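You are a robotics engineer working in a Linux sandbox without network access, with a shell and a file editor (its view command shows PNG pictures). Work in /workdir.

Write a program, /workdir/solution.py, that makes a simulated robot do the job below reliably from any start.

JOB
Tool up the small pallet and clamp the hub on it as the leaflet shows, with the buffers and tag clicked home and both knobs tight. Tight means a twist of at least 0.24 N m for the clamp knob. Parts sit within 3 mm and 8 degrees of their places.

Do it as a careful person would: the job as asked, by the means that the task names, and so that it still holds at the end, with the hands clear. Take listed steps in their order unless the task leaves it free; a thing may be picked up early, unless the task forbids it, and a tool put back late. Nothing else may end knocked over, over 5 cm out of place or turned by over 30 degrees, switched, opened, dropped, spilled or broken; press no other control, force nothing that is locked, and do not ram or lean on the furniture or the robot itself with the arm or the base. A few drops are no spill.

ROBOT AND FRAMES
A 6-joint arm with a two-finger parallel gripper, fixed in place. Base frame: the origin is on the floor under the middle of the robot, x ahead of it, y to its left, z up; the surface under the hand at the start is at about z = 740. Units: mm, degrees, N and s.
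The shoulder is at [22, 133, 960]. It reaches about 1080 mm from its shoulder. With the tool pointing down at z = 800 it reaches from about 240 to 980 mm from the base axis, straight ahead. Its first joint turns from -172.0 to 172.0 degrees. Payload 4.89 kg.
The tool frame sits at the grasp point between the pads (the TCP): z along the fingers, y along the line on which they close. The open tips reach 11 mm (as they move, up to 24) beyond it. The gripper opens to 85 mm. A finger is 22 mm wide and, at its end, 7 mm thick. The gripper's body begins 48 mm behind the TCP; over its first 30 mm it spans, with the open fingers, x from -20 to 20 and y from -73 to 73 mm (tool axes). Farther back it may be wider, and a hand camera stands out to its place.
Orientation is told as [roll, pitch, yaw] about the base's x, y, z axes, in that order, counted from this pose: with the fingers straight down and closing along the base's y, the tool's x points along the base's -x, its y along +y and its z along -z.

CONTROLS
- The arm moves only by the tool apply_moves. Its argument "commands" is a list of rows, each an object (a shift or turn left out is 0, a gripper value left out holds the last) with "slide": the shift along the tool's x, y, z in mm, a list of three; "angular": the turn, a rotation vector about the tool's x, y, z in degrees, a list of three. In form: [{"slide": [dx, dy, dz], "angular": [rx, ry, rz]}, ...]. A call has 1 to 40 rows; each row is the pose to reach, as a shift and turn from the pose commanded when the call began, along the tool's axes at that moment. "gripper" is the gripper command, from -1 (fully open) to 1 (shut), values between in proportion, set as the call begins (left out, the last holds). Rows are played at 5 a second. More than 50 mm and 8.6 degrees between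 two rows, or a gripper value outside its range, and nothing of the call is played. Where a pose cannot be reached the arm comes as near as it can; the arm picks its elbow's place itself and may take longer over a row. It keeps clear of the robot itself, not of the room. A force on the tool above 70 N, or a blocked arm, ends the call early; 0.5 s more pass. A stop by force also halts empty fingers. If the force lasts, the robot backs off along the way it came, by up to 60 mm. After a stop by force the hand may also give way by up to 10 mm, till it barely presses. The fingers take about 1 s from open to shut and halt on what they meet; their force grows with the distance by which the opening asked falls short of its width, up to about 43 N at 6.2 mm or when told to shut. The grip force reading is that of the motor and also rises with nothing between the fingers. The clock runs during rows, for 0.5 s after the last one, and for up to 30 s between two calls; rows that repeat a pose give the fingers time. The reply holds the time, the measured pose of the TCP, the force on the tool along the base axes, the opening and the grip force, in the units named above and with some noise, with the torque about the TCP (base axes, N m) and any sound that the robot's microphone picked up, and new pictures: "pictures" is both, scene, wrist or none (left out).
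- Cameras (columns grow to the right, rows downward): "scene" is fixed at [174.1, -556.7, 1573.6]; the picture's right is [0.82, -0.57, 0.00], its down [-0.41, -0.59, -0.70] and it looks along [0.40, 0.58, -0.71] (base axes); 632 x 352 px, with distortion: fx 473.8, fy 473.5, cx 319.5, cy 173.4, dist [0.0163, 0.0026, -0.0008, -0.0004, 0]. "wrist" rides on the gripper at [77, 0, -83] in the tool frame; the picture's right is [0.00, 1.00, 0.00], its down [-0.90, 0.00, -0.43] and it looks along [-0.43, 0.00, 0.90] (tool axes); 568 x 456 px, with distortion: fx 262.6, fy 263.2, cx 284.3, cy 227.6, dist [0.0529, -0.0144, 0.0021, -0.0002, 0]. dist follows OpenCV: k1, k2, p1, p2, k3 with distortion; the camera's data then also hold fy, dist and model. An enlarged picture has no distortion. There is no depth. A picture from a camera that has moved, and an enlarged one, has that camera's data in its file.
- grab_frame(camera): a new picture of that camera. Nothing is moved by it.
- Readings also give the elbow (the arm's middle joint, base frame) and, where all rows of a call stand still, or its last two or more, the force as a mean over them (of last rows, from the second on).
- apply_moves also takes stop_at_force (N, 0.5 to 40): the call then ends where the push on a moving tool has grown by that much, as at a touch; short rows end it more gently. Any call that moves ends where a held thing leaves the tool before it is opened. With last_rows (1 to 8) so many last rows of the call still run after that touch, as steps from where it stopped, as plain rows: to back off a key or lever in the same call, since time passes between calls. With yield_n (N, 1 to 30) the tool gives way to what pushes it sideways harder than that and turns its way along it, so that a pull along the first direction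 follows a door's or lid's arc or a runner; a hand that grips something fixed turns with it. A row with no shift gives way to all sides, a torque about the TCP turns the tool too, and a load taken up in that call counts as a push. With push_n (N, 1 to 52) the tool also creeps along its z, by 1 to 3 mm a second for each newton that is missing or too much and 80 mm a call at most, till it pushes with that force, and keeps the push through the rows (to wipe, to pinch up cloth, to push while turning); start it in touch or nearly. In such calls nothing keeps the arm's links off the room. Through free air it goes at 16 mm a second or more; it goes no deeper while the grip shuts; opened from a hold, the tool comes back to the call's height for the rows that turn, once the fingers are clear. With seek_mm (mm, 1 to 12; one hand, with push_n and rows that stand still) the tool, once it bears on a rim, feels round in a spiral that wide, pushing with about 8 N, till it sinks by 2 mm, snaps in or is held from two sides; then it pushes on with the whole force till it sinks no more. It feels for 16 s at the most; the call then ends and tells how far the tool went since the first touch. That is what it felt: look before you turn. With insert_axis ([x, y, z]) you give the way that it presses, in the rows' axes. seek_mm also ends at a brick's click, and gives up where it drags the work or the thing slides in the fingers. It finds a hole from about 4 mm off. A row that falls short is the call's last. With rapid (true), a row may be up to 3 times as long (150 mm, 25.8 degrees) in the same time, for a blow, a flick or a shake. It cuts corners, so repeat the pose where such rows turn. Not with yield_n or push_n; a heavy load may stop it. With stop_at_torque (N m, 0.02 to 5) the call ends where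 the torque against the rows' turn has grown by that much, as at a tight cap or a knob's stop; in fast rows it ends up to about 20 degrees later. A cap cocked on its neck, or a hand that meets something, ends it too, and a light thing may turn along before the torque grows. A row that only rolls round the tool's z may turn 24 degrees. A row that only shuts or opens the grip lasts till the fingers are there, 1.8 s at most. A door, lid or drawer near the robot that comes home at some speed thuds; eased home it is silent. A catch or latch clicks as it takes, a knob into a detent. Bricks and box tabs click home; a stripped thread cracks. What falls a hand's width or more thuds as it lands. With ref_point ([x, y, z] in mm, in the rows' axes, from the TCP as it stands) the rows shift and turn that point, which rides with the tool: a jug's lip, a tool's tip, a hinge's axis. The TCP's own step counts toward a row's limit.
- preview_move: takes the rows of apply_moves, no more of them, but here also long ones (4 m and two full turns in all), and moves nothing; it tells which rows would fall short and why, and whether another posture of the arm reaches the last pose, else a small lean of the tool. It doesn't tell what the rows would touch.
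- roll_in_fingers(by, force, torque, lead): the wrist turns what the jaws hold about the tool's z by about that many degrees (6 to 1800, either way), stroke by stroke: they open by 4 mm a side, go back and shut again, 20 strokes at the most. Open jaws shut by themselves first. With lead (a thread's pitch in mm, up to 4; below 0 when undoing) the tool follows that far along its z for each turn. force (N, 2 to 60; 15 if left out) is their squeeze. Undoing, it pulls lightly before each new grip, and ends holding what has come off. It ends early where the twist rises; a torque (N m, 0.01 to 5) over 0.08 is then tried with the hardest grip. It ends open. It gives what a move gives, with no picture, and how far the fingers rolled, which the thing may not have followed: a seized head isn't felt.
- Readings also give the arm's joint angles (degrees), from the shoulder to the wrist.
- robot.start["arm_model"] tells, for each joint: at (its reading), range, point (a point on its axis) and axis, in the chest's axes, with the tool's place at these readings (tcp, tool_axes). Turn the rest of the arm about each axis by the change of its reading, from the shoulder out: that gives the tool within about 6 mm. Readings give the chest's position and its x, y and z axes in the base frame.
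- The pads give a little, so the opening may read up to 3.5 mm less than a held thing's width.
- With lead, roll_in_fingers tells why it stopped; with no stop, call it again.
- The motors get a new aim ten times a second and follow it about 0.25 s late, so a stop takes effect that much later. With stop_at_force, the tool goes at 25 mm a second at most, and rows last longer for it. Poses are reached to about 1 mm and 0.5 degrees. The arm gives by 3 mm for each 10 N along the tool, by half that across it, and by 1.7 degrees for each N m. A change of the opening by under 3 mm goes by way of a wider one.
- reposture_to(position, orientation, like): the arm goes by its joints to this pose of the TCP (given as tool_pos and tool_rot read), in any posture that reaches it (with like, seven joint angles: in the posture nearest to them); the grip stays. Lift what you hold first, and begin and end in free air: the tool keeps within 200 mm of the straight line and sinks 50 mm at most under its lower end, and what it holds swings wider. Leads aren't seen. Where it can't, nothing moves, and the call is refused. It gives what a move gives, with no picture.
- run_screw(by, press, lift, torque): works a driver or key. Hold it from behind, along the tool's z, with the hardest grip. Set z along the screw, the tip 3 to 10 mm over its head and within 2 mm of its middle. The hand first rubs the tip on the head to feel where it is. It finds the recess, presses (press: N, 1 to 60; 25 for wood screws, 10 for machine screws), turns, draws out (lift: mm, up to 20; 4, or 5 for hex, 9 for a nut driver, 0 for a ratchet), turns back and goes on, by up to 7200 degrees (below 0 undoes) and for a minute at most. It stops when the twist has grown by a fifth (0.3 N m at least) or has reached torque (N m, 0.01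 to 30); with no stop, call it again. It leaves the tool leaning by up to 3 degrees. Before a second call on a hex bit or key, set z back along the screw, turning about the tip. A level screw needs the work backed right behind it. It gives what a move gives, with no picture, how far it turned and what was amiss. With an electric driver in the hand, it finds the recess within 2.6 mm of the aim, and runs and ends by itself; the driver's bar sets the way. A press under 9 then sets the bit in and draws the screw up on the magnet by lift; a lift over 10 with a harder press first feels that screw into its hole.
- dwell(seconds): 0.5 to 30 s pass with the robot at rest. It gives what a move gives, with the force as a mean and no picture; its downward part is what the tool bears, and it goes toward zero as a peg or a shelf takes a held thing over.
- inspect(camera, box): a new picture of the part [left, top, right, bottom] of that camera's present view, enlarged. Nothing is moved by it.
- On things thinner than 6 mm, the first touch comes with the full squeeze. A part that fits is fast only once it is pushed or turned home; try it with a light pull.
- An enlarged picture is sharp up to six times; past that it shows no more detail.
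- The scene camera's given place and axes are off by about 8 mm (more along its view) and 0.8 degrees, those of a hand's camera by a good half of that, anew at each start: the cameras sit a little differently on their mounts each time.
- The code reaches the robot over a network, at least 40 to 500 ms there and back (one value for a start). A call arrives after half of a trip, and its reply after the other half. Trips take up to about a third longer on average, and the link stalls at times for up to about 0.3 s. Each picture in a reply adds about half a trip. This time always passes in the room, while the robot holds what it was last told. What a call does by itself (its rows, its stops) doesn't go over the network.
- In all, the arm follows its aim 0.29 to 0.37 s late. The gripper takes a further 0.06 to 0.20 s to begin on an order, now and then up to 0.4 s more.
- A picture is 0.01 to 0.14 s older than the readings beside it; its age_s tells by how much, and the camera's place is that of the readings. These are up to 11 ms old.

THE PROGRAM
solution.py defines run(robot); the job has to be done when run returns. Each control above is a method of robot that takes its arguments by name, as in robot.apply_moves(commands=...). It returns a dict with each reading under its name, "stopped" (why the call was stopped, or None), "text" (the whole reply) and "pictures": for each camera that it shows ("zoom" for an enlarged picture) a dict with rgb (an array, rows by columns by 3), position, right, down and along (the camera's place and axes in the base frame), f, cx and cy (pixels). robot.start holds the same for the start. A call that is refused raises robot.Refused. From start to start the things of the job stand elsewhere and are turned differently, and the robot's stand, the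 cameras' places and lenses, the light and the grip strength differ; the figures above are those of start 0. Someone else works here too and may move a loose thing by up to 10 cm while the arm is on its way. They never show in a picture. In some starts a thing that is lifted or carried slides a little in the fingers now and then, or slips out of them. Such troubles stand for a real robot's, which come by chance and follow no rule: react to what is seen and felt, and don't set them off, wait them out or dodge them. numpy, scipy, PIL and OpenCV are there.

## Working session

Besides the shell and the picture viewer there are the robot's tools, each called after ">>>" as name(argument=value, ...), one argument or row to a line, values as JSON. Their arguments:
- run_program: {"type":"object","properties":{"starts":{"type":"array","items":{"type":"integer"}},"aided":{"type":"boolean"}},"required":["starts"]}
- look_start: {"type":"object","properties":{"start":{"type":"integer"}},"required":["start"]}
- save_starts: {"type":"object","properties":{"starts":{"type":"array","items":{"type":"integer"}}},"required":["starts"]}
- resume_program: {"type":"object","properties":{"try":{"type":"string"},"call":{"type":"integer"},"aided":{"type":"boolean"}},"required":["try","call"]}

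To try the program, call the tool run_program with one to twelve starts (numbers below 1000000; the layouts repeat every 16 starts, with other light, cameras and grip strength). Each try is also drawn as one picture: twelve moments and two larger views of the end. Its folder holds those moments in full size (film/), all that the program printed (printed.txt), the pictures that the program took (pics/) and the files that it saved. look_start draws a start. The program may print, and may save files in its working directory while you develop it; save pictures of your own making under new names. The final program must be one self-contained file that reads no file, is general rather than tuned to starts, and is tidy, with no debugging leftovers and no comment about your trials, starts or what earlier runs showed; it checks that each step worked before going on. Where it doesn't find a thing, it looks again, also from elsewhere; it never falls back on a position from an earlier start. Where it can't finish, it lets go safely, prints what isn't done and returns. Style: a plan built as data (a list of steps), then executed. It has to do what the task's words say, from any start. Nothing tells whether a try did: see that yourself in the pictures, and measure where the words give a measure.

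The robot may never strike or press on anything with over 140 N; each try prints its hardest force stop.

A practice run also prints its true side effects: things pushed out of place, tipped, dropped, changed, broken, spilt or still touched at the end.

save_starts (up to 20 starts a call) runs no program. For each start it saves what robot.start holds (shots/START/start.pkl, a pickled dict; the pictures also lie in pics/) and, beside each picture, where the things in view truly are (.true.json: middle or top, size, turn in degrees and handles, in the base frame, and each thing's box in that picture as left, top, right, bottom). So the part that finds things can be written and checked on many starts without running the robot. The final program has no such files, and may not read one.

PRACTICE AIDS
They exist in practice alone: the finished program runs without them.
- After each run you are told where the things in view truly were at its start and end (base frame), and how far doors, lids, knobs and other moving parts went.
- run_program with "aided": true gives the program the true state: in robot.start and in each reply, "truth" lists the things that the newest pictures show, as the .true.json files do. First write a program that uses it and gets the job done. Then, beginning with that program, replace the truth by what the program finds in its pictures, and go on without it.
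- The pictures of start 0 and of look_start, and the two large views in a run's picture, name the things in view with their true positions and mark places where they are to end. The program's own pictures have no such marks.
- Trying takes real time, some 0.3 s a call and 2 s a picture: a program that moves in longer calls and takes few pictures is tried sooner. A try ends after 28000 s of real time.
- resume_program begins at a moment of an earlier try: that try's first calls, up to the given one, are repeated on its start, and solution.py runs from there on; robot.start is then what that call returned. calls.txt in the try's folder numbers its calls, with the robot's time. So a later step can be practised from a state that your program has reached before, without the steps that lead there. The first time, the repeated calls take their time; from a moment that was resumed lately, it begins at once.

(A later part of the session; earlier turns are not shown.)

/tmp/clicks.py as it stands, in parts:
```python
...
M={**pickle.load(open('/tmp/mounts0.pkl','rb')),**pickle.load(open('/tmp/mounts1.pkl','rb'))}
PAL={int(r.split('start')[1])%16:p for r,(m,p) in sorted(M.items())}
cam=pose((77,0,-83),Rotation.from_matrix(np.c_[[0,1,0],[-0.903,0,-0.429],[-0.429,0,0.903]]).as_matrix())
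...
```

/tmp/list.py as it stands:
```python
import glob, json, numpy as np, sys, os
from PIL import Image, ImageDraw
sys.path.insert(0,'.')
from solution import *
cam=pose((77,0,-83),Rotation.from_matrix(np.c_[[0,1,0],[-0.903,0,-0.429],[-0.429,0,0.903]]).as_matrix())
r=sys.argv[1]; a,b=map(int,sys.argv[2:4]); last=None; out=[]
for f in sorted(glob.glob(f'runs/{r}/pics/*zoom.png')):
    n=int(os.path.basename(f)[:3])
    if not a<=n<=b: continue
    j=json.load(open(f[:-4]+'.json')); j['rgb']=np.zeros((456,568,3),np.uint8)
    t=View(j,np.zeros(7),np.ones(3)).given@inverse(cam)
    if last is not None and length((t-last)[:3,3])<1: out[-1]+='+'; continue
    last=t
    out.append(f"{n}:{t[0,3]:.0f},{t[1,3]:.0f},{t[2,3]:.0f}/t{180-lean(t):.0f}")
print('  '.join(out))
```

View /workdir/runs/072_start720255/film.png

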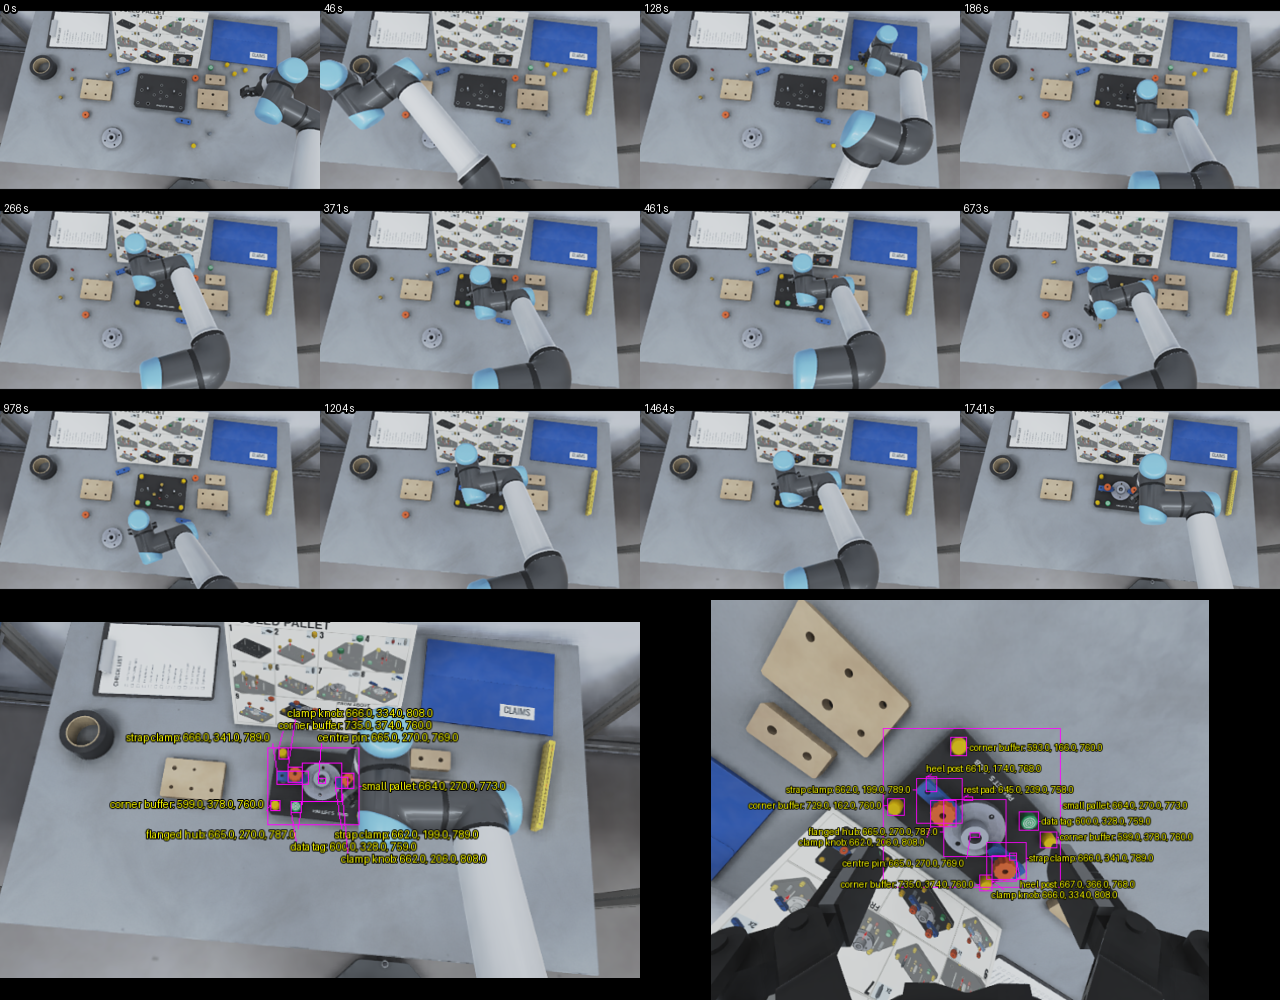

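>>> run_program(
  starts=[137461,529874,308119,964532,675290,42787],
)

```text
start 137461: the program ran to its end; ended at 1516 s after 557 calls; force stops 0; side effects: none; picture: runs/073_start137461/film.png
truly, at the start (base frame, mm): small pallet middle [710.0, 300.0, 773.0], turned -90.0 degrees; rest pad middle [479.0, 332.0, 752.0], turned 178.0 degrees; rest pad middle [554.0, 280.0, 752.0], turned -71.0 degrees; rest pad middle [651.0, 475.0, 752.0], turned -130.0 degrees; centre pin middle [803.0, 487.0, 763.0], turned 77.0 degrees; index pin middle [489.0, 297.0, 758.0], turned -21.0 degrees; heel post middle [506.0, 80.0, 762.0], turned -146.0 degrees; strap clamp middle [448.0, 532.0, 746.0], turned -72.0 degrees; heel post middle [930.0, 63.0, 762.0], turned -61.0 degrees; strap clamp middle [500.0, 166.0, 746.0], turned -41.0 degrees; flanged hub middle [835.0, 705.0, 756.0], turned -83.0 degrees; corner buffer middle [720.0, -161.0, 753.0], turned -152.0 degrees; corner buffer middle [559.0, 347.0, 753.0], turned 4.0 degrees; corner buffer middle [516.0, -32.0, 753.0], turned -177.0 degrees; corner buffer middle [833.0, 244.0, 753.0], turned -61.0 degrees; data tag middle [765.0, 131.0, 750.0], turned -142.0 degrees
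truly, at the end (base frame, mm): small pallet middle [710.0, 300.0, 773.0], turned -90.0 degrees; rest pad middle [692.0, 269.0, 758.0], turned 79.0 degrees; centre pin middle [710.0, 300.0, 769.0], turned 66.0 degrees; index pin middle [675.0, 300.0, 764.0], turned 164.0 degrees; heel post middle [710.0, 396.0, 768.0], turned -55.0 degrees; strap clamp middle [711.0, 371.0, 789.0], turned 90.0 degrees; heel post middle [710.0, 204.0, 768.0], turned -71.0 degrees; strap clamp middle [709.0, 230.0, 789.0], turned -88.0 degrees; flanged hub middle [710.0, 301.0, 787.0], turned 1.0 degrees; corner buffer middle [778.0, 406.0, 760.0], turned -93.0 degrees; corner buffer middle [778.0, 194.0, 760.0], turned -26.0 degrees; corner buffer middle [642.0, 194.0, 760.0], turned 83.0 degrees; corner buffer middle [642.0, 406.0, 760.0], turned 19.0 degrees; data tag middle [644.0, 356.0, 759.0], turned 18.0 degrees; clamp knob middle [710.0, 236.0, 808.0], turned 95.0 degrees; clamp knob middle [710.0, 364.0, 808.0], turned 158.0 degrees
Setback: a move ended early (stopped in row 14: the held thing left the tool; the commanded pose is now the measured one).
The clamp knob at (-64, 0) took a twist of 0.45 N m.
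The clamp knob at (64, 0) took a twist of 0.41 N m.
The pallet is tooled up, and the hub is clamped.

start 529874: the program ran to its end; ended at 1342 s after 532 calls; force stops 0; side effects: none; picture: runs/073_start529874/film.png
truly, at the start (base frame, mm): small pallet middle [478.0, 186.0, 773.0], turned 171.0 degrees; rest pad middle [559.0, 358.0, 752.0], turned 102.0 degrees; rest pad middle [480.0, 327.0, 752.0], turned 134.0 degrees; rest pad middle [784.0, 300.0, 752.0], turned 11.0 degrees; centre pin middle [543.0, 614.0, 763.0], turned -44.0 degrees; index pin middle [648.0, 654.0, 758.0], turned -110.0 degrees; heel post middle [766.0, 206.0, 762.0], turned -16.0 degrees; strap clamp middle [503.0, 531.0, 746.0], turned -51.0 degrees; heel post middle [481.0, 16.0, 762.0], turned 174.0 degrees; strap clamp middle [683.0, 246.0, 746.0], turned 14.0 degrees; flanged hub middle [781.0, 536.0, 756.0], turned -91.0 degrees; corner buffer middle [763.0, 158.0, 753.0], turned 84.0 degrees; corner buffer middle [571.0, -52.0, 753.0], turned -81.0 degrees; corner buffer middle [600.0, -196.0, 753.0], turned 50.0 degrees; corner buffer middle [768.0, 60.0, 753.0], turned -3.0 degrees; data tag middle [704.0, 73.0, 750.0], turned -92.0 degrees
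truly, at the end (base frame, mm): small pallet middle [476.0, 184.0, 773.0], turned 171.0 degrees; rest pad middle [470.0, 149.0, 758.0], turned 55.0 degrees; centre pin middle [476.0, 184.0, 769.0], turned -34.0 degrees; index pin middle [481.0, 218.0, 764.0], turned -139.0 degrees; heel post middle [381.0, 199.0, 768.0], turned 135.0 degrees; strap clamp middle [406.0, 194.0, 789.0], turned 171.0 degrees; heel post middle [571.0, 169.0, 768.0], turned -165.0 degrees; strap clamp middle [546.0, 172.0, 789.0], turned -9.0 degrees; flanged hub middle [476.0, 183.0, 787.0], turned -100.0 degrees; corner buffer middle [570.0, 100.0, 760.0], turned 14.0 degrees; corner buffer middle [382.0, 268.0, 760.0], turned 10.0 degrees; corner buffer middle [591.0, 235.0, 760.0], turned 101.0 degrees; corner buffer middle [361.0, 133.0, 760.0], turned 162.0 degrees; data tag middle [542.0, 240.0, 759.0], turned -41.0 degrees; clamp knob middle [413.0, 194.0, 808.0], turned 164.0 degrees; clamp knob middle [539.0, 174.0, 808.0], turned 65.0 degrees
Setback: a move ended early (stopped in row 17: the held thing left the tool; the commanded pose is now the measured one).
Setback: a move ended early (stopped in row 1: the held thing left the tool; the commanded pose is now the measured one).
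The clamp knob at (-64, 0) took a twist of 0.40 N m.
The clamp knob at (64, 0) took a twist of 0.42 N m.
The pallet is tooled up, and the hub is clamped.

start 308119: the program ran to its end; ended at 1375 s after 556 calls; force stops 0; side effects: none; picture: runs/073_start308119/film.png
truly, at the start (base frame, mm): small pallet middle [640.0, 303.0, 773.0], turned -12.0 degrees; rest pad middle [825.0, 451.0, 752.0], turned -147.0 degrees; rest pad middle [821.0, 509.0, 752.0], turned 6.0 degrees; rest pad middle [780.0, 737.0, 752.0], turned 114.0 degrees; centre pin middle [517.0, 454.0, 763.0], turned -4.0 degrees; heel post middle [537.0, -106.0, 762.0], turned -41.0 degrees; strap clamp middle [592.0, 484.0, 746.0], turned -15.0 degrees; heel post middle [722.0, 158.0, 762.0], turned 30.0 degrees; strap clamp middle [593.0, 105.0, 746.0], turned 152.0 degrees; flanged hub middle [830.0, 610.0, 756.0], turned -90.0 degrees; corner buffer middle [791.0, 146.0, 753.0], turned -98.0 degrees; corner buffer middle [868.0, -33.0, 753.0], turned 134.0 degrees; corner buffer middle [826.0, 205.0, 753.0], turned -78.0 degrees; corner buffer middle [578.0, -84.0, 753.0], turned -177.0 degrees; data tag middle [792.0, -142.0, 750.0], turned 118.0 degrees; clamp knob middle [564.0, 560.0, 753.0], turned -117.0 degrees
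truly, at the end (base frame, mm): small pallet middle [637.0, 302.0, 773.0], turned -12.0 degrees; centre pin middle [637.0, 302.0, 769.0], turned 13.0 degrees; index pin middle [630.0, 268.0, 764.0], turned -89.0 degrees; heel post middle [543.0, 322.0, 768.0], turned 147.0 degrees; strap clamp middle [706.0, 287.0, 789.0], turned -13.0 degrees; heel post middle [731.0, 281.0, 768.0], turned 29.0 degrees; strap clamp middle [568.0, 316.0, 789.0], turned 168.0 degrees; flanged hub middle [637.0, 303.0, 787.0], turned 78.0 degrees; corner buffer middle [755.0, 346.0, 760.0], turned -81.0 degrees; corner buffer middle [727.0, 213.0, 760.0], turned 112.0 degrees; corner buffer middle [548.0, 391.0, 760.0], turned 76.0 degrees; corner buffer middle [519.0, 258.0, 760.0], turned 21.0 degrees; data tag middle [569.0, 249.0, 759.0], turned 17.0 degrees; clamp knob middle [700.0, 288.0, 808.0], turned 137.0 degrees; clamp knob middle [575.0, 315.0, 808.0], turned 145.0 degrees; buffer board middle [700.0, 10.0, 749.0], turned -90.0 degrees
Setback: the corner buffer was not where it had been seen.
The clamp knob at (-64, 0) took a twist of 0.44 N m.
The clamp knob at (64, 0) took a twist of 0.43 N m.
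The pallet is tooled up, and the hub is clamped.

start 964532: the program ran to its end; ended at 1309 s after 546 calls; force stops 0; side effects: none; picture: runs/073_start964532/film.png
truly, at the start (base frame, mm): small pallet middle [559.0, 252.0, 773.0], turned -80.0 degrees; rest pad middle [547.0, 636.0, 752.0], turned 120.0 degrees; rest pad middle [638.0, 438.0, 752.0], turned -11.0 degrees; rest pad middle [535.0, 580.0, 752.0], turned -170.0 degrees; centre pin middle [686.0, 669.0, 763.0], turned -42.0 degrees; index pin middle [707.0, 279.0, 758.0], turned -110.0 degrees; heel post middle [708.0, 224.0, 762.0], turned 36.0 degrees; strap clamp middle [534.0, 470.0, 746.0], turned -15.0 degrees; heel post middle [811.0, -77.0, 762.0], turned 12.0 degrees; strap clamp middle [524.0, -105.0, 746.0], turned 12.0 degrees; flanged hub middle [764.0, 585.0, 756.0], turned -89.0 degrees; corner buffer middle [809.0, -27.0, 753.0], turned -6.0 degrees; corner buffer middle [774.0, 74.0, 753.0], turned -35.0 degrees; corner buffer middle [710.0, 143.0, 753.0], turned 101.0 degrees; corner buffer middle [462.0, 68.0, 753.0], turned -98.0 degrees; data tag middle [608.0, -192.0, 750.0], turned -151.0 degrees
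truly, at the end (base frame, mm): small pallet middle [558.0, 251.0, 773.0], turned -80.0 degrees; rest pad middle [546.0, 217.0, 758.0], turned 81.0 degrees; centre pin middle [558.0, 250.0, 769.0], turned -71.0 degrees; index pin middle [524.0, 244.0, 764.0], turned -110.0 degrees; heel post middle [541.0, 345.0, 768.0], turned 117.0 degrees; strap clamp middle [546.0, 320.0, 789.0], turned 100.0 degrees; heel post middle [574.0, 156.0, 768.0], turned -37.0 degrees; strap clamp middle [571.0, 181.0, 789.0], turned -81.0 degrees; flanged hub middle [559.0, 250.0, 787.0], turned -80.0 degrees; corner buffer middle [472.0, 343.0, 760.0], turned 134.0 degrees; corner buffer middle [606.0, 367.0, 760.0], turned -5.0 degrees; corner buffer middle [643.0, 158.0, 760.0], turned 71.0 degrees; corner buffer middle [510.0, 134.0, 760.0], turned -158.0 degrees; data tag middle [483.0, 294.0, 759.0], turned 49.0 degrees; clamp knob middle [547.0, 314.0, 808.0], turned 172.0 degrees; clamp knob middle [569.0, 188.0, 808.0], turned 4.0 degrees
Setback: the rest pad was not where it had been seen.
The clamp knob at (-64, 0) took a twist of 0.43 N m.
The clamp knob at (64, 0) took a twist of 0.41 N m.
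The pallet is tooled up, and the hub is clamped.

start 675290: the program ran to its end; ended at 1224 s after 473 calls; force stops 0; side effects: none; picture: runs/073_start675290/film.png
truly, at the start (base frame, mm): small pallet middle [660.0, 200.0, 773.0], turned -90.0 degrees; rest pad middle [780.0, 354.0, 752.0], turned -83.0 degrees; rest pad middle [498.0, 659.0, 752.0], turned 106.0 degrees; rest pad middle [573.0, 449.0, 752.0], turned 144.0 degrees; centre pin middle [594.0, 364.0, 763.0], turned -15.0 degrees; index pin middle [573.0, 562.0, 758.0], turned 110.0 degrees; heel post middle [658.0, -211.0, 762.0], turned -60.0 degrees; strap clamp middle [486.0, 301.0, 746.0], turned -104.0 degrees; heel post middle [742.0, -210.0, 762.0], turned -156.0 degrees; strap clamp middle [637.0, 26.0, 746.0], turned -9.0 degrees; flanged hub middle [786.0, 506.0, 756.0], turned -86.0 degrees; corner buffer middle [788.0, -186.0, 753.0], turned -93.0 degrees; corner buffer middle [758.0, 20.0, 753.0], turned 108.0 degrees; corner buffer middle [562.0, -78.0, 753.0], turned -147.0 degrees; corner buffer middle [521.0, 107.0, 753.0], turned -117.0 degrees; data tag middle [468.0, 30.0, 750.0], turned -133.0 degrees
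truly, at the end (base frame, mm): small pallet middle [659.0, 199.0, 773.0], turned -90.0 degrees; rest pad middle [641.0, 168.0, 758.0], turned -24.0 degrees; centre pin middle [659.0, 199.0, 769.0], turned -25.0 degrees; index pin middle [624.0, 199.0, 764.0], turned 101.0 degrees; heel post middle [659.0, 103.0, 768.0], turned -110.0 degrees; strap clamp middle [659.0, 129.0, 789.0], turned -91.0 degrees; heel post middle [658.0, 295.0, 768.0], turned -45.0 degrees; strap clamp middle [659.0, 270.0, 789.0], turned 91.0 degrees; flanged hub middle [660.0, 199.0, 787.0], turned -90.0 degrees; corner buffer middle [590.0, 305.0, 760.0], turned 27.0 degrees; corner buffer middle [726.0, 306.0, 760.0], turned 139.0 degrees; corner buffer middle [591.0, 93.0, 760.0], turned 134.0 degrees; corner buffer middle [727.0, 94.0, 760.0], turned -138.0 degrees; data tag middle [593.0, 255.0, 759.0], turned -114.0 degrees; clamp knob middle [659.0, 263.0, 808.0], turned -102.0 degrees; clamp knob middle [659.0, 135.0, 808.0], turned -147.0 degrees
The clamp knob at (-64, 0) took a twist of 0.42 N m.
The clamp knob at (64, 0) took a twist of 0.39 N m.
The pallet is tooled up, and the hub is clamped.

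start 42787: the program ran to its end; ended at 1178 s after 492 calls; force stops 0; side effects: none; picture: runs/073_start42787/film.png
truly, at the start (base frame, mm): small pallet middle [578.0, 498.0, 773.0], turned -45.0 degrees; rest pad middle [543.0, 717.0, 752.0], turned -59.0 degrees; rest pad middle [370.0, 572.0, 752.0], turned 113.0 degrees; rest pad middle [232.0, 648.0, 752.0], turned -62.0 degrees; centre pin middle [289.0, 857.0, 763.0], turned 150.0 degrees; index pin middle [306.0, 409.0, 758.0], turned -2.0 degrees; heel post middle [756.0, 414.0, 762.0], turned 107.0 degrees; strap clamp middle [427.0, 425.0, 746.0], turned 172.0 degrees; heel post middle [730.0, 174.0, 762.0], turned 138.0 degrees; strap clamp middle [985.0, 310.0, 746.0], turned -39.0 degrees; flanged hub middle [405.0, 851.0, 756.0], turned -44.0 degrees; corner buffer middle [686.0, 558.0, 753.0], turned -92.0 degrees; corner buffer middle [866.0, 152.0, 753.0], turned -50.0 degrees; corner buffer middle [537.0, 186.0, 753.0], turned 48.0 degrees; corner buffer middle [909.0, 413.0, 753.0], turned 51.0 degrees; data tag middle [583.0, 316.0, 750.0], turned 4.0 degrees
truly, at the end (base frame, mm): small pallet middle [576.0, 497.0, 773.0], turned -45.0 degrees; centre pin middle [576.0, 496.0, 769.0], turned 115.0 degrees; index pin middle [552.0, 471.0, 764.0], turned -7.0 degrees; heel post middle [644.0, 428.0, 768.0], turned 52.0 degrees; strap clamp middle [627.0, 446.0, 789.0], turned -46.0 degrees; heel post middle [508.0, 564.0, 768.0], turned -97.0 degrees; strap clamp middle [526.0, 546.0, 789.0], turned 135.0 degrees; flanged hub middle [577.0, 496.0, 787.0], turned -46.0 degrees; corner buffer middle [453.0, 523.0, 760.0], turned 32.0 degrees; corner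 buffer middle [603.0, 373.0, 760.0], turned -126.0 degrees; corner buffer middle [700.0, 470.0, 760.0], turned 62.0 degrees; corner buffer middle [550.0, 620.0, 760.0], turned 115.0 degrees; data tag middle [490.0, 489.0, 759.0], turned 29.0 degrees; clamp knob middle [531.0, 542.0, 808.0], turned 59.0 degrees; clamp knob middle [622.0, 451.0, 808.0], turned -40.0 degrees; buffer board middle [771.0, 290.0, 749.0], turned -45.0 degrees
The clamp knob at (-64, 0) took a twist of 0.45 N m.
The clamp knob at (64, 0) took a twist of 0.42 N m.
The pallet is tooled up, and the hub is clamped.
```

>>> run_program(
  starts=[191232,853393,226510,618909,487116,93001],
)

```text
start 191232: the program ran to its end; ended at 1359 s after 474 calls; force stops 0; side effects: none; picture: runs/074_start191232/film.png
truly, at the start (base frame, mm): small pallet middle [660.0, 50.0, 773.0], turned -90.0 degrees; rest pad middle [542.0, 338.0, 752.0], turned -16.0 degrees; rest pad middle [726.0, 433.0, 752.0], turned -16.0 degrees; rest pad middle [651.0, 212.0, 752.0], turned 65.0 degrees; centre pin middle [462.0, 347.0, 763.0], turned 121.0 degrees; index pin middle [620.0, 480.0, 758.0], turned 41.0 degrees; heel post middle [740.0, -329.0, 762.0], turned 27.0 degrees; strap clamp middle [477.0, 156.0, 746.0], turned -38.0 degrees; heel post middle [705.0, -133.0, 762.0], turned 60.0 degrees; strap clamp middle [635.0, -116.0, 746.0], turned 7.0 degrees; flanged hub middle [781.0, 346.0, 756.0], turned -86.0 degrees; corner buffer middle [542.0, -95.0, 753.0], turned 65.0 degrees; corner buffer middle [815.0, -317.0, 753.0], turned -98.0 degrees; corner buffer middle [507.0, -180.0, 753.0], turned -40.0 degrees; corner buffer middle [814.0, -248.0, 753.0], turned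 -20.0 degrees; data tag middle [464.0, -74.0, 750.0], turned -127.0 degrees
truly, at the end (base frame, mm): small pallet middle [658.0, 50.0, 773.0], turned -90.0 degrees; centre pin middle [658.0, 51.0, 769.0], turned 81.0 degrees; index pin middle [623.0, 51.0, 764.0], turned 1.0 degrees; heel post middle [658.0, -45.0, 768.0], turned 17.0 degrees; strap clamp middle [658.0, 122.0, 789.0], turned 91.0 degrees; heel post middle [658.0, 147.0, 768.0], turned 160.0 degrees; strap clamp middle [659.0, -21.0, 789.0], turned -90.0 degrees; flanged hub middle [657.0, 51.0, 787.0], turned -90.0 degrees; corner buffer middle [726.0, 156.0, 760.0], turned 105.0 degrees; corner buffer middle [590.0, -56.0, 760.0], turned -168.0 degrees; corner buffer middle [726.0, -56.0, 760.0], turned -41.0 degrees; corner buffer middle [590.0, 156.0, 760.0], turned 110.0 degrees; data tag middle [592.0, 106.0, 759.0], turned -97.0 degrees; clamp knob middle [658.0, 114.0, 808.0], turned -137.0 degrees; clamp knob middle [658.0, -14.0, 808.0], turned 116.0 degrees; buffer board middle [650.0, -240.0, 749.0], turned -90.0 degrees
The clamp knob at (-64, 0) took a twist of 0.48 N m.
The clamp knob at (64, 0) took a twist of 0.43 N m.
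The pallet is tooled up, and the hub is clamped.

start 853393: the program ran to its end; ended at 1234 s after 477 calls; force stops 0; side effects: none; picture: runs/074_start853393/film.png
truly, at the start (base frame, mm): small pallet middle [665.0, 149.0, 773.0], turned -87.0 degrees; rest pad middle [526.0, 219.0, 752.0], turned 92.0 degrees; rest pad middle [551.0, 527.0, 752.0], turned 24.0 degrees; rest pad middle [637.0, 306.0, 752.0], turned -122.0 degrees; centre pin middle [826.0, 536.0, 763.0], turned -83.0 degrees; index pin middle [663.0, 570.0, 758.0], turned 149.0 degrees; heel post middle [532.0, 88.0, 762.0], turned -58.0 degrees; strap clamp middle [422.0, 427.0, 746.0], turned -16.0 degrees; heel post middle [792.0, -243.0, 762.0], turned 93.0 degrees; strap clamp middle [465.0, -137.0, 746.0], turned -151.0 degrees; flanged hub middle [766.0, 398.0, 756.0], turned -87.0 degrees; corner buffer middle [633.0, -323.0, 753.0], turned -101.0 degrees; corner buffer middle [505.0, 31.0, 753.0], turned 19.0 degrees; corner buffer middle [565.0, -221.0, 753.0], turned 87.0 degrees; corner buffer middle [812.0, -126.0, 753.0], turned -118.0 degrees; data tag middle [746.0, -31.0, 750.0], turned -22.0 degrees
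truly, at the end (base frame, mm): small pallet middle [664.0, 149.0, 773.0], turned -87.0 degrees; rest pad middle [647.0, 117.0, 758.0], turned -92.0 degrees; centre pin middle [664.0, 149.0, 769.0], turned -110.0 degrees; index pin middle [628.0, 147.0, 764.0], turned 122.0 degrees; heel post middle [658.0, 245.0, 768.0], turned 35.0 degrees; strap clamp middle [667.0, 78.0, 789.0], turned -87.0 degrees; heel post middle [669.0, 53.0, 768.0], turned 47.0 degrees; strap clamp middle [659.0, 219.0, 789.0], turned 94.0 degrees; flanged hub middle [664.0, 149.0, 787.0], turned -87.0 degrees; corner buffer middle [737.0, 47.0, 760.0], turned -78.0 degrees; corner buffer middle [726.0, 259.0, 760.0], turned 52.0 degrees; corner buffer middle [590.0, 251.0, 760.0], turned -130.0 degrees; corner buffer middle [602.0, 40.0, 760.0], turned 165.0 degrees; data tag middle [595.0, 201.0, 759.0], turned 1.0 degrees; clamp knob middle [667.0, 85.0, 808.0], turned -120.0 degrees; clamp knob middle [660.0, 213.0, 808.0], turned 175.0 degrees
The clamp knob at (-64, 0) took a twist of 0.41 N m.
The clamp knob at (64, 0) took a twist of 0.45 N m.
The pallet is tooled up, and the hub is clamped.

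start 226510: the program ran to its end; ended at 1437 s after 568 calls; force stops 0; side effects: none; picture: runs/074_start226510/film.png
truly, at the start (base frame, mm): small pallet middle [610.0, 137.0, 773.0], turned -124.0 degrees; rest pad middle [441.0, 267.0, 752.0], turned 81.0 degrees; rest pad middle [780.0, 389.0, 752.0], turned -159.0 degrees; rest pad middle [462.0, 352.0, 752.0], turned -39.0 degrees; centre pin middle [541.0, 435.0, 763.0], turned 112.0 degrees; index pin middle [495.0, 398.0, 758.0], turned 172.0 degrees; heel post middle [777.0, -51.0, 762.0], turned 71.0 degrees; strap clamp middle [598.0, 329.0, 746.0], turned -165.0 degrees; heel post middle [751.0, -305.0, 762.0], turned -39.0 degrees; strap clamp middle [491.0, -51.0, 746.0], turned 179.0 degrees; flanged hub middle [767.0, 551.0, 756.0], turned -93.0 degrees; corner buffer middle [813.0, -125.0, 753.0], turned -80.0 degrees; corner buffer middle [629.0, -295.0, 753.0], turned -74.0 degrees; corner buffer middle [783.0, 65.0, 753.0], turned -125.0 degrees; corner buffer middle [663.0, -56.0, 761.0], turned 90.0 degrees; data tag middle [730.0, -262.0, 750.0], turned -11.0 degrees
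truly, at the end (base frame, mm): small pallet middle [610.0, 137.0, 773.0], turned -124.0 degrees; rest pad middle [578.0, 122.0, 758.0], turned -128.0 degrees; centre pin middle [610.0, 138.0, 769.0], turned 78.0 degrees; index pin middle [581.0, 157.0, 764.0], turned 150.0 degrees; heel post middle [557.0, 58.0, 768.0], turned -33.0 degrees; strap clamp middle [571.0, 78.0, 789.0], turned -123.0 degrees; strap clamp middle [650.0, 197.0, 789.0], turned 56.0 degrees; flanged hub middle [610.0, 138.0, 787.0], turned -124.0 degrees; corner buffer middle [494.0, 87.0, 760.0], turned 166.0 degrees; corner buffer middle [607.0, 11.0, 760.0], turned -97.0 degrees; corner buffer middle [725.0, 188.0, 760.0], turned 127.0 degrees; corner buffer middle [612.0, 263.0, 760.0], turned -174.0 degrees; data tag middle [586.0, 221.0, 759.0], turned 145.0 degrees; clamp knob middle [645.0, 190.0, 808.0], turned 8.0 degrees; clamp knob middle [574.0, 84.0, 808.0], turned -94.0 degrees; buffer board middle [638.0, -106.0, 749.0], turned -90.0 degrees
Setback: a move ended early (stopped in row 10: the held thing left the tool; the commanded pose is now the measured one).
Setback: the rest pad was not where it had been seen.
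The clamp knob at (-64, 0) took a twist of 0.44 N m.
The clamp knob at (64, 0) took a twist of 0.43 N m.
The pallet is tooled up, and the hub is clamped.

start 618909: the program ran to its end; ended at 1484 s after 644 calls; force stops 0; side effects: none; picture: runs/074_start618909/film.png
truly, at the start (base frame, mm): small pallet middle [686.0, 229.0, 773.0], turned -97.0 degrees; rest pad middle [801.0, 694.0, 752.0], turned -66.0 degrees; rest pad middle [642.0, 395.0, 752.0], turned -159.0 degrees; rest pad middle [546.0, 317.0, 752.0], turned -90.0 degrees; centre pin middle [455.0, 672.0, 763.0], turned 149.0 degrees; heel post middle [503.0, 252.0, 762.0], turned 44.0 degrees; strap clamp middle [466.0, 367.0, 746.0], turned 60.0 degrees; heel post middle [638.0, -166.0, 762.0], turned -8.0 degrees; strap clamp middle [417.0, 99.0, 746.0], turned 74.0 degrees; flanged hub middle [780.0, 560.0, 756.0], turned -90.0 degrees; corner buffer middle [831.0, -7.0, 753.0], turned 5.0 degrees; corner buffer middle [541.0, 242.0, 753.0], turned -1.0 degrees; corner buffer middle [685.0, -177.0, 753.0], turned -156.0 degrees; corner buffer middle [544.0, -137.0, 753.0], turned 8.0 degrees; data tag middle [497.0, 162.0, 750.0], turned -32.0 degrees; clamp knob middle [770.0, 399.0, 753.0], turned 175.0 degrees
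truly, at the end (base frame, mm): small pallet middle [685.0, 231.0, 773.0], turned -98.0 degrees; rest pad middle [663.0, 203.0, 758.0], turned 72.0 degrees; centre pin middle [685.0, 232.0, 769.0], turned 111.0 degrees; index pin middle [651.0, 236.0, 764.0], turned -137.0 degrees; heel post middle [698.0, 327.0, 768.0], turned 103.0 degrees; strap clamp middle [694.0, 302.0, 789.0], turned 82.0 degrees; heel post middle [672.0, 136.0, 768.0], turned -65.0 degrees; strap clamp middle [676.0, 162.0, 789.0], turned -98.0 degrees; flanged hub middle [685.0, 232.0, 787.0], turned -97.0 degrees; corner buffer middle [632.0, 345.0, 760.0], turned 77.0 degrees; corner buffer middle [603.0, 135.0, 760.0], turned -129.0 degrees; corner buffer middle [767.0, 327.0, 760.0], turned -75.0 degrees; corner buffer middle [738.0, 117.0, 760.0], turned 10.0 degrees; data tag middle [627.0, 296.0, 759.0], turned 119.0 degrees; clamp knob middle [694.0, 295.0, 808.0], turned -142.0 degrees; clamp knob middle [676.0, 168.0, 808.0], turned 58.0 degrees
Setback: the corner buffer was not where it had been seen.
Setback: the clamp knob does not sit in its place.
Setback: a move ended early (stopped in row 1: the held thing left the tool; the commanded pose is now the measured one).
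The clamp knob at (-64, 0) took a twist of 0.42 N m.
The clamp knob at (64, 0) took a twist of 0.33 N m.
The pallet is tooled up, and the hub is clamped.

start 487116: the program ran to its end; ended at 1363 s after 541 calls; force stops 0; side effects: none; picture: runs/074_start487116/film.png
truly, at the start (base frame, mm): small pallet middle [710.0, 200.0, 773.0], turned -90.0 degrees; rest pad middle [490.0, 461.0, 752.0], turned 176.0 degrees; rest pad middle [836.0, 285.0, 752.0], turned 33.0 degrees; rest pad middle [802.0, 630.0, 752.0], turned -120.0 degrees; centre pin middle [556.0, 545.0, 763.0], turned -171.0 degrees; index pin middle [585.0, 298.0, 758.0], turned 58.0 degrees; heel post middle [553.0, 50.0, 762.0], turned -178.0 degrees; strap clamp middle [589.0, 421.0, 746.0], turned -104.0 degrees; heel post middle [574.0, -8.0, 762.0], turned -40.0 degrees; strap clamp middle [517.0, 185.0, 746.0], turned 92.0 degrees; flanged hub middle [827.0, 516.0, 756.0], turned -92.0 degrees; corner buffer middle [582.0, 164.0, 753.0], turned 59.0 degrees; corner buffer middle [843.0, -216.0, 753.0], turned -29.0 degrees; corner buffer middle [578.0, -203.0, 753.0], turned 171.0 degrees; corner buffer middle [752.0, -212.0, 753.0], turned -35.0 degrees; data tag middle [885.0, -48.0, 750.0], turned -5.0 degrees
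truly, at the end (base frame, mm): small pallet middle [709.0, 200.0, 773.0], turned -90.0 degrees; rest pad middle [691.0, 169.0, 758.0], turned 122.0 degrees; centre pin middle [709.0, 200.0, 769.0], turned 159.0 degrees; index pin middle [674.0, 200.0, 764.0], turned 48.0 degrees; heel post middle [708.0, 295.0, 768.0], turned -88.0 degrees; strap clamp middle [710.0, 128.0, 789.0], turned -89.0 degrees; heel post middle [710.0, 104.0, 768.0], turned -100.0 degrees; strap clamp middle [708.0, 271.0, 789.0], turned 90.0 degrees; flanged hub middle [709.0, 200.0, 787.0], turned -90.0 degrees; corner buffer middle [640.0, 305.0, 760.0], turned 159.0 degrees; corner buffer middle [778.0, 94.0, 760.0], turned -79.0 degrees; corner buffer middle [642.0, 93.0, 760.0], turned 111.0 degrees; corner buffer middle [776.0, 306.0, 760.0], turned -91.0 degrees; data tag middle [643.0, 255.0, 759.0], turned 26.0 degrees; clamp knob middle [709.0, 136.0, 808.0], turned 121.0 degrees; clamp knob middle [709.0, 264.0, 808.0], turned -127.0 degrees
Setback: a move ended early (stopped in row 22: the held thing left the tool; the commanded pose is now the measured one).
The clamp knob at (-64, 0) took a twist of 0.41 N m.
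The clamp knob at (64, 0) took a twist of 0.41 N m.
The pallet is tooled up, and the hub is clamped.

start 93001: the program ran to its end; ended at 1353 s after 537 calls; force stops 0; side effects: none; picture: runs/074_start93001/film.png
truly, at the start (base frame, mm): small pallet middle [670.0, 355.0, 773.0], turned -2.0 degrees; rest pad middle [616.0, 712.0, 752.0], turned 51.0 degrees; rest pad middle [617.0, 519.0, 752.0], turned 22.0 degrees; rest pad middle [839.0, 496.0, 752.0], turned -159.0 degrees; centre pin middle [817.0, 715.0, 763.0], turned -64.0 degrees; index pin middle [758.0, 482.0, 758.0], turned 161.0 degrees; heel post middle [802.0, 151.0, 762.0], turned -56.0 degrees; strap clamp middle [808.0, 638.0, 746.0], turned 168.0 degrees; heel post middle [700.0, 214.0, 762.0], turned 9.0 degrees; strap clamp middle [623.0, 205.0, 746.0], turned -13.0 degrees; flanged hub middle [646.0, 807.0, 756.0], turned -106.0 degrees; corner buffer middle [507.0, 123.0, 753.0], turned -57.0 degrees; corner buffer middle [787.0, -30.0, 753.0], turned -105.0 degrees; corner buffer middle [488.0, 258.0, 753.0], turned 175.0 degrees; corner buffer middle [657.0, -47.0, 753.0], turned 96.0 degrees; data tag middle [742.0, 218.0, 750.0], turned -142.0 degrees
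truly, at the end (base frame, mm): small pallet middle [670.0, 355.0, 773.0], turned -2.0 degrees; rest pad middle [671.0, 391.0, 758.0], turned 99.0 degrees; centre pin middle [670.0, 355.0, 769.0], turned 124.0 degrees; index pin middle [669.0, 320.0, 764.0], turned 129.0 degrees; heel post middle [766.0, 352.0, 768.0], turned -48.0 degrees; strap clamp middle [740.0, 353.0, 789.0], turned -2.0 degrees; heel post middle [574.0, 358.0, 768.0], turned 167.0 degrees; strap clamp middle [599.0, 358.0, 789.0], turned 178.0 degrees; flanged hub middle [669.0, 355.0, 787.0], turned 88.0 degrees; corner buffer middle [566.0, 427.0, 760.0], turned 41.0 degrees; corner buffer middle [778.0, 419.0, 760.0], turned -7.0 degrees; corner buffer middle [773.0, 284.0, 760.0], turned 123.0 degrees; corner buffer middle [561.0, 291.0, 760.0], turned 34.0 degrees; data tag middle [611.0, 291.0, 759.0], turned 106.0 degrees; clamp knob middle [606.0, 357.0, 808.0], turned 51.0 degrees; clamp knob middle [734.0, 353.0, 808.0], turned -66.0 degrees
The clamp knob at (-64, 0) took a twist of 0.46 N m.
The clamp knob at (64, 0) took a twist of 0.42 N m.
The pallet is tooled up, and the hub is clamped.
```

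```bash
cd /workdir; python3 /tmp/clicks.py 073 074
python3 - <<'E'
import re
s=open('/tmp/fin.py').read()
P="P={137461:(710,300,-90),529874:(476,184,171),308119:(637,302,-12),964532:(558,251,-80),675290:(659,199,-90),42787:(576,497,-45),191232:(658,50,-90),853393:(664,149,-87),226510:(610,137,-124),618909:(685,230,-97),487116:(709,200,-90),93001:(670,355,-2)}"
s=re.sub(r"^P=\{.*$",P,s,flags=re.M)
s=re.sub(r"^runs=.*$","runs=sorted(glob.glob('runs/07[34]_start*'))",s,flags=re.M)
s=s.replace("r[-6:]","r.split('start')[1]")
open('/tmp/fin2.py','w').write(s)
E
python3 /tmp/fin2.py; cp pics/m.png pics/a.png; python3 /tmp/list.py 074_start618909 480 700
```

```text
073_start137461 17 11 t12 #351 [4.3]
073_start308119 17 0 t0 #70 [2.3, 5.6, 1.4, 5.6, 2.4] | 4 t1 #195 [2.2, 5.6, 2.2, 2.5]
073_start42787 17 3 t8 #136 [3.6]
073_start529874 17 
073_start675290 17 
073_start964532 17 
074_start191232 17 
074_start226510 17 
074_start487116 17 
074_start618909 17 0 t1 #69 [2.2, 5.5, 2.4] | 4 t0 #193 [2.1, 5.4, 1.4, 5.5, 1.9]
074_start853393 17 6 t8 #201 [3.9]
074_start93001 17 0 t0 #69 [2.4, 5.7, 2.4]
137461 178 17 6 index pin: 20 pics 199-260 tilted 222/t23 225/t23 229/t23 232/t67 | flanged hub: 11 pics 406-444 tilted 406/t37 409/t37 412/t37 416/t37 | clamp knob: 11 pics 528-574 tilted 
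308119 177 17 6 corner buffer: 15 pics 101-140 tilted  | corner buffer: 11 pics 168-206 tilted 168/t23 171/t23 174/t23 178/t67 | rest pad: 11 pics 332-370 tilted 332/t27 335/t27 338/t27 342/t27 | flanged hub: 11 pics 423-460 tilted 423/t17 427/t17 430/t17 433/t17
42787 161 17 6 strap clamp: 11 pics 382-421 tilted 382/t27 385/t27 388/t27 391/t26
529874 176 17 6 corner buffer: 17 pics 121-170 tilted  | strap clamp: 16 pics 435-477 tilted 
675290 157 17 6 
964532 172 17 6 rest pad: 22 pics 294-367 tilted 330/t23 333/t23 336/t23 339/t67
191232 157 17 6 
226510 186 17 6 corner buffer: 24 pics 146-228 tilted 169/t57 172/t57 176/t57 199/t51 | rest pad: 15 pics 303-340 tilted  | rest pad: 11 pics 367-407 tilted 367/t23 370/t23 373/t23 378/t66
487116 178 17 6 corner buffer: 24 pics 146-226 tilted 169/t23 172/t23 176/t23 180/t67 188/t23 191/t23 195/t23 198/t67 | rest pad: 11 pics 347-384 tilted 
618909 202 17 6 corner buffer: 15 pics 121-161 tilted  | corner buffer: 11 pics 164-204 tilted 164/t23 167/t23 171/t23 174/t67 | rest pad: 11 pics 307-349 tilted 307/t27 310/t27 313/t27 318/t27 | clamp knob: 36 pics 534-653 tilted 552/t32 570/t57
853393 157 17 6 
93001 169 17 6 centre pin: 11 pics 221-259 tilted 221/t32 224/t32 227/t32 230/t32 | flanged hub: 11 pics 383-420 tilted 383/t22 386/t22 389/t22 392/t22 | strap clamp: 11 pics 454-491 tilted 454/t27 457/t27 460/t27 464/t26
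[(0, 'corner buffer'), (1, 'corner buffer'), (2, 'corner buffer'), (3, 'corner buffer'), (4, 'data tag'), (5, 'index pin'), (6, 'centre pin'), (7, 'rest pad'), (8, 'rest pad'), (9, 'rest pad'), (10, 'heel post'), (11, 'heel post'), (12, 'flanged hub'), (13, 'strap clamp'), (14, 'strap clamp'), (15, 'clamp knob'), (16, 'clamp knob'), (17, 'clamp knob'), (18, 'clamp knob')]
482:432,160,857/t0  485:416,100,818/t0  488:416,102,766/t0  492:666,94,931/t1  494:676,160,861/t0+  507:677,183,894/t0  510:829,411,863/t1  513:771,401,829/t0  516:771,400,777/t0  519:702,367,929/t0  521:695,295,873/t0+  531:679,283,915/t1  534:591,332,1031/t0+  537:656,187,1029/t0+  540:732,310,1030/t0+  544:800,280,882/t0  547:744,270,832/t0  552:511,270,786/t32  560:564,264,869/t0  563:502,274,830/t0  567:501,274,773/t0  570:517,277,792/t57  577:563,286,864/t1  580:504,275,828/t0  583:505,275,776/t0  588:403,306,1030/t0+  591:487,171,1032/t0+  595:545,303,1031/t0+  599:562,287,863/t0  602:503,277,827/t0  605:504,277,777/t0  608:704,367,928/t1  610:694,296,873/t1+  623:676,288,914/t1  626:799,36,860/t0  629:743,52,824/t0  632:742,51,776/t0  635:669,98,929/t0  638:678,170,871/t0+  653:669,188,913/t1  656:686,315,915/t1  661:695,297,831/t0  669:679,281,913/t0  672:661,155,913/t0  677:677,169,834/t0  696:660,161,914/t0
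```

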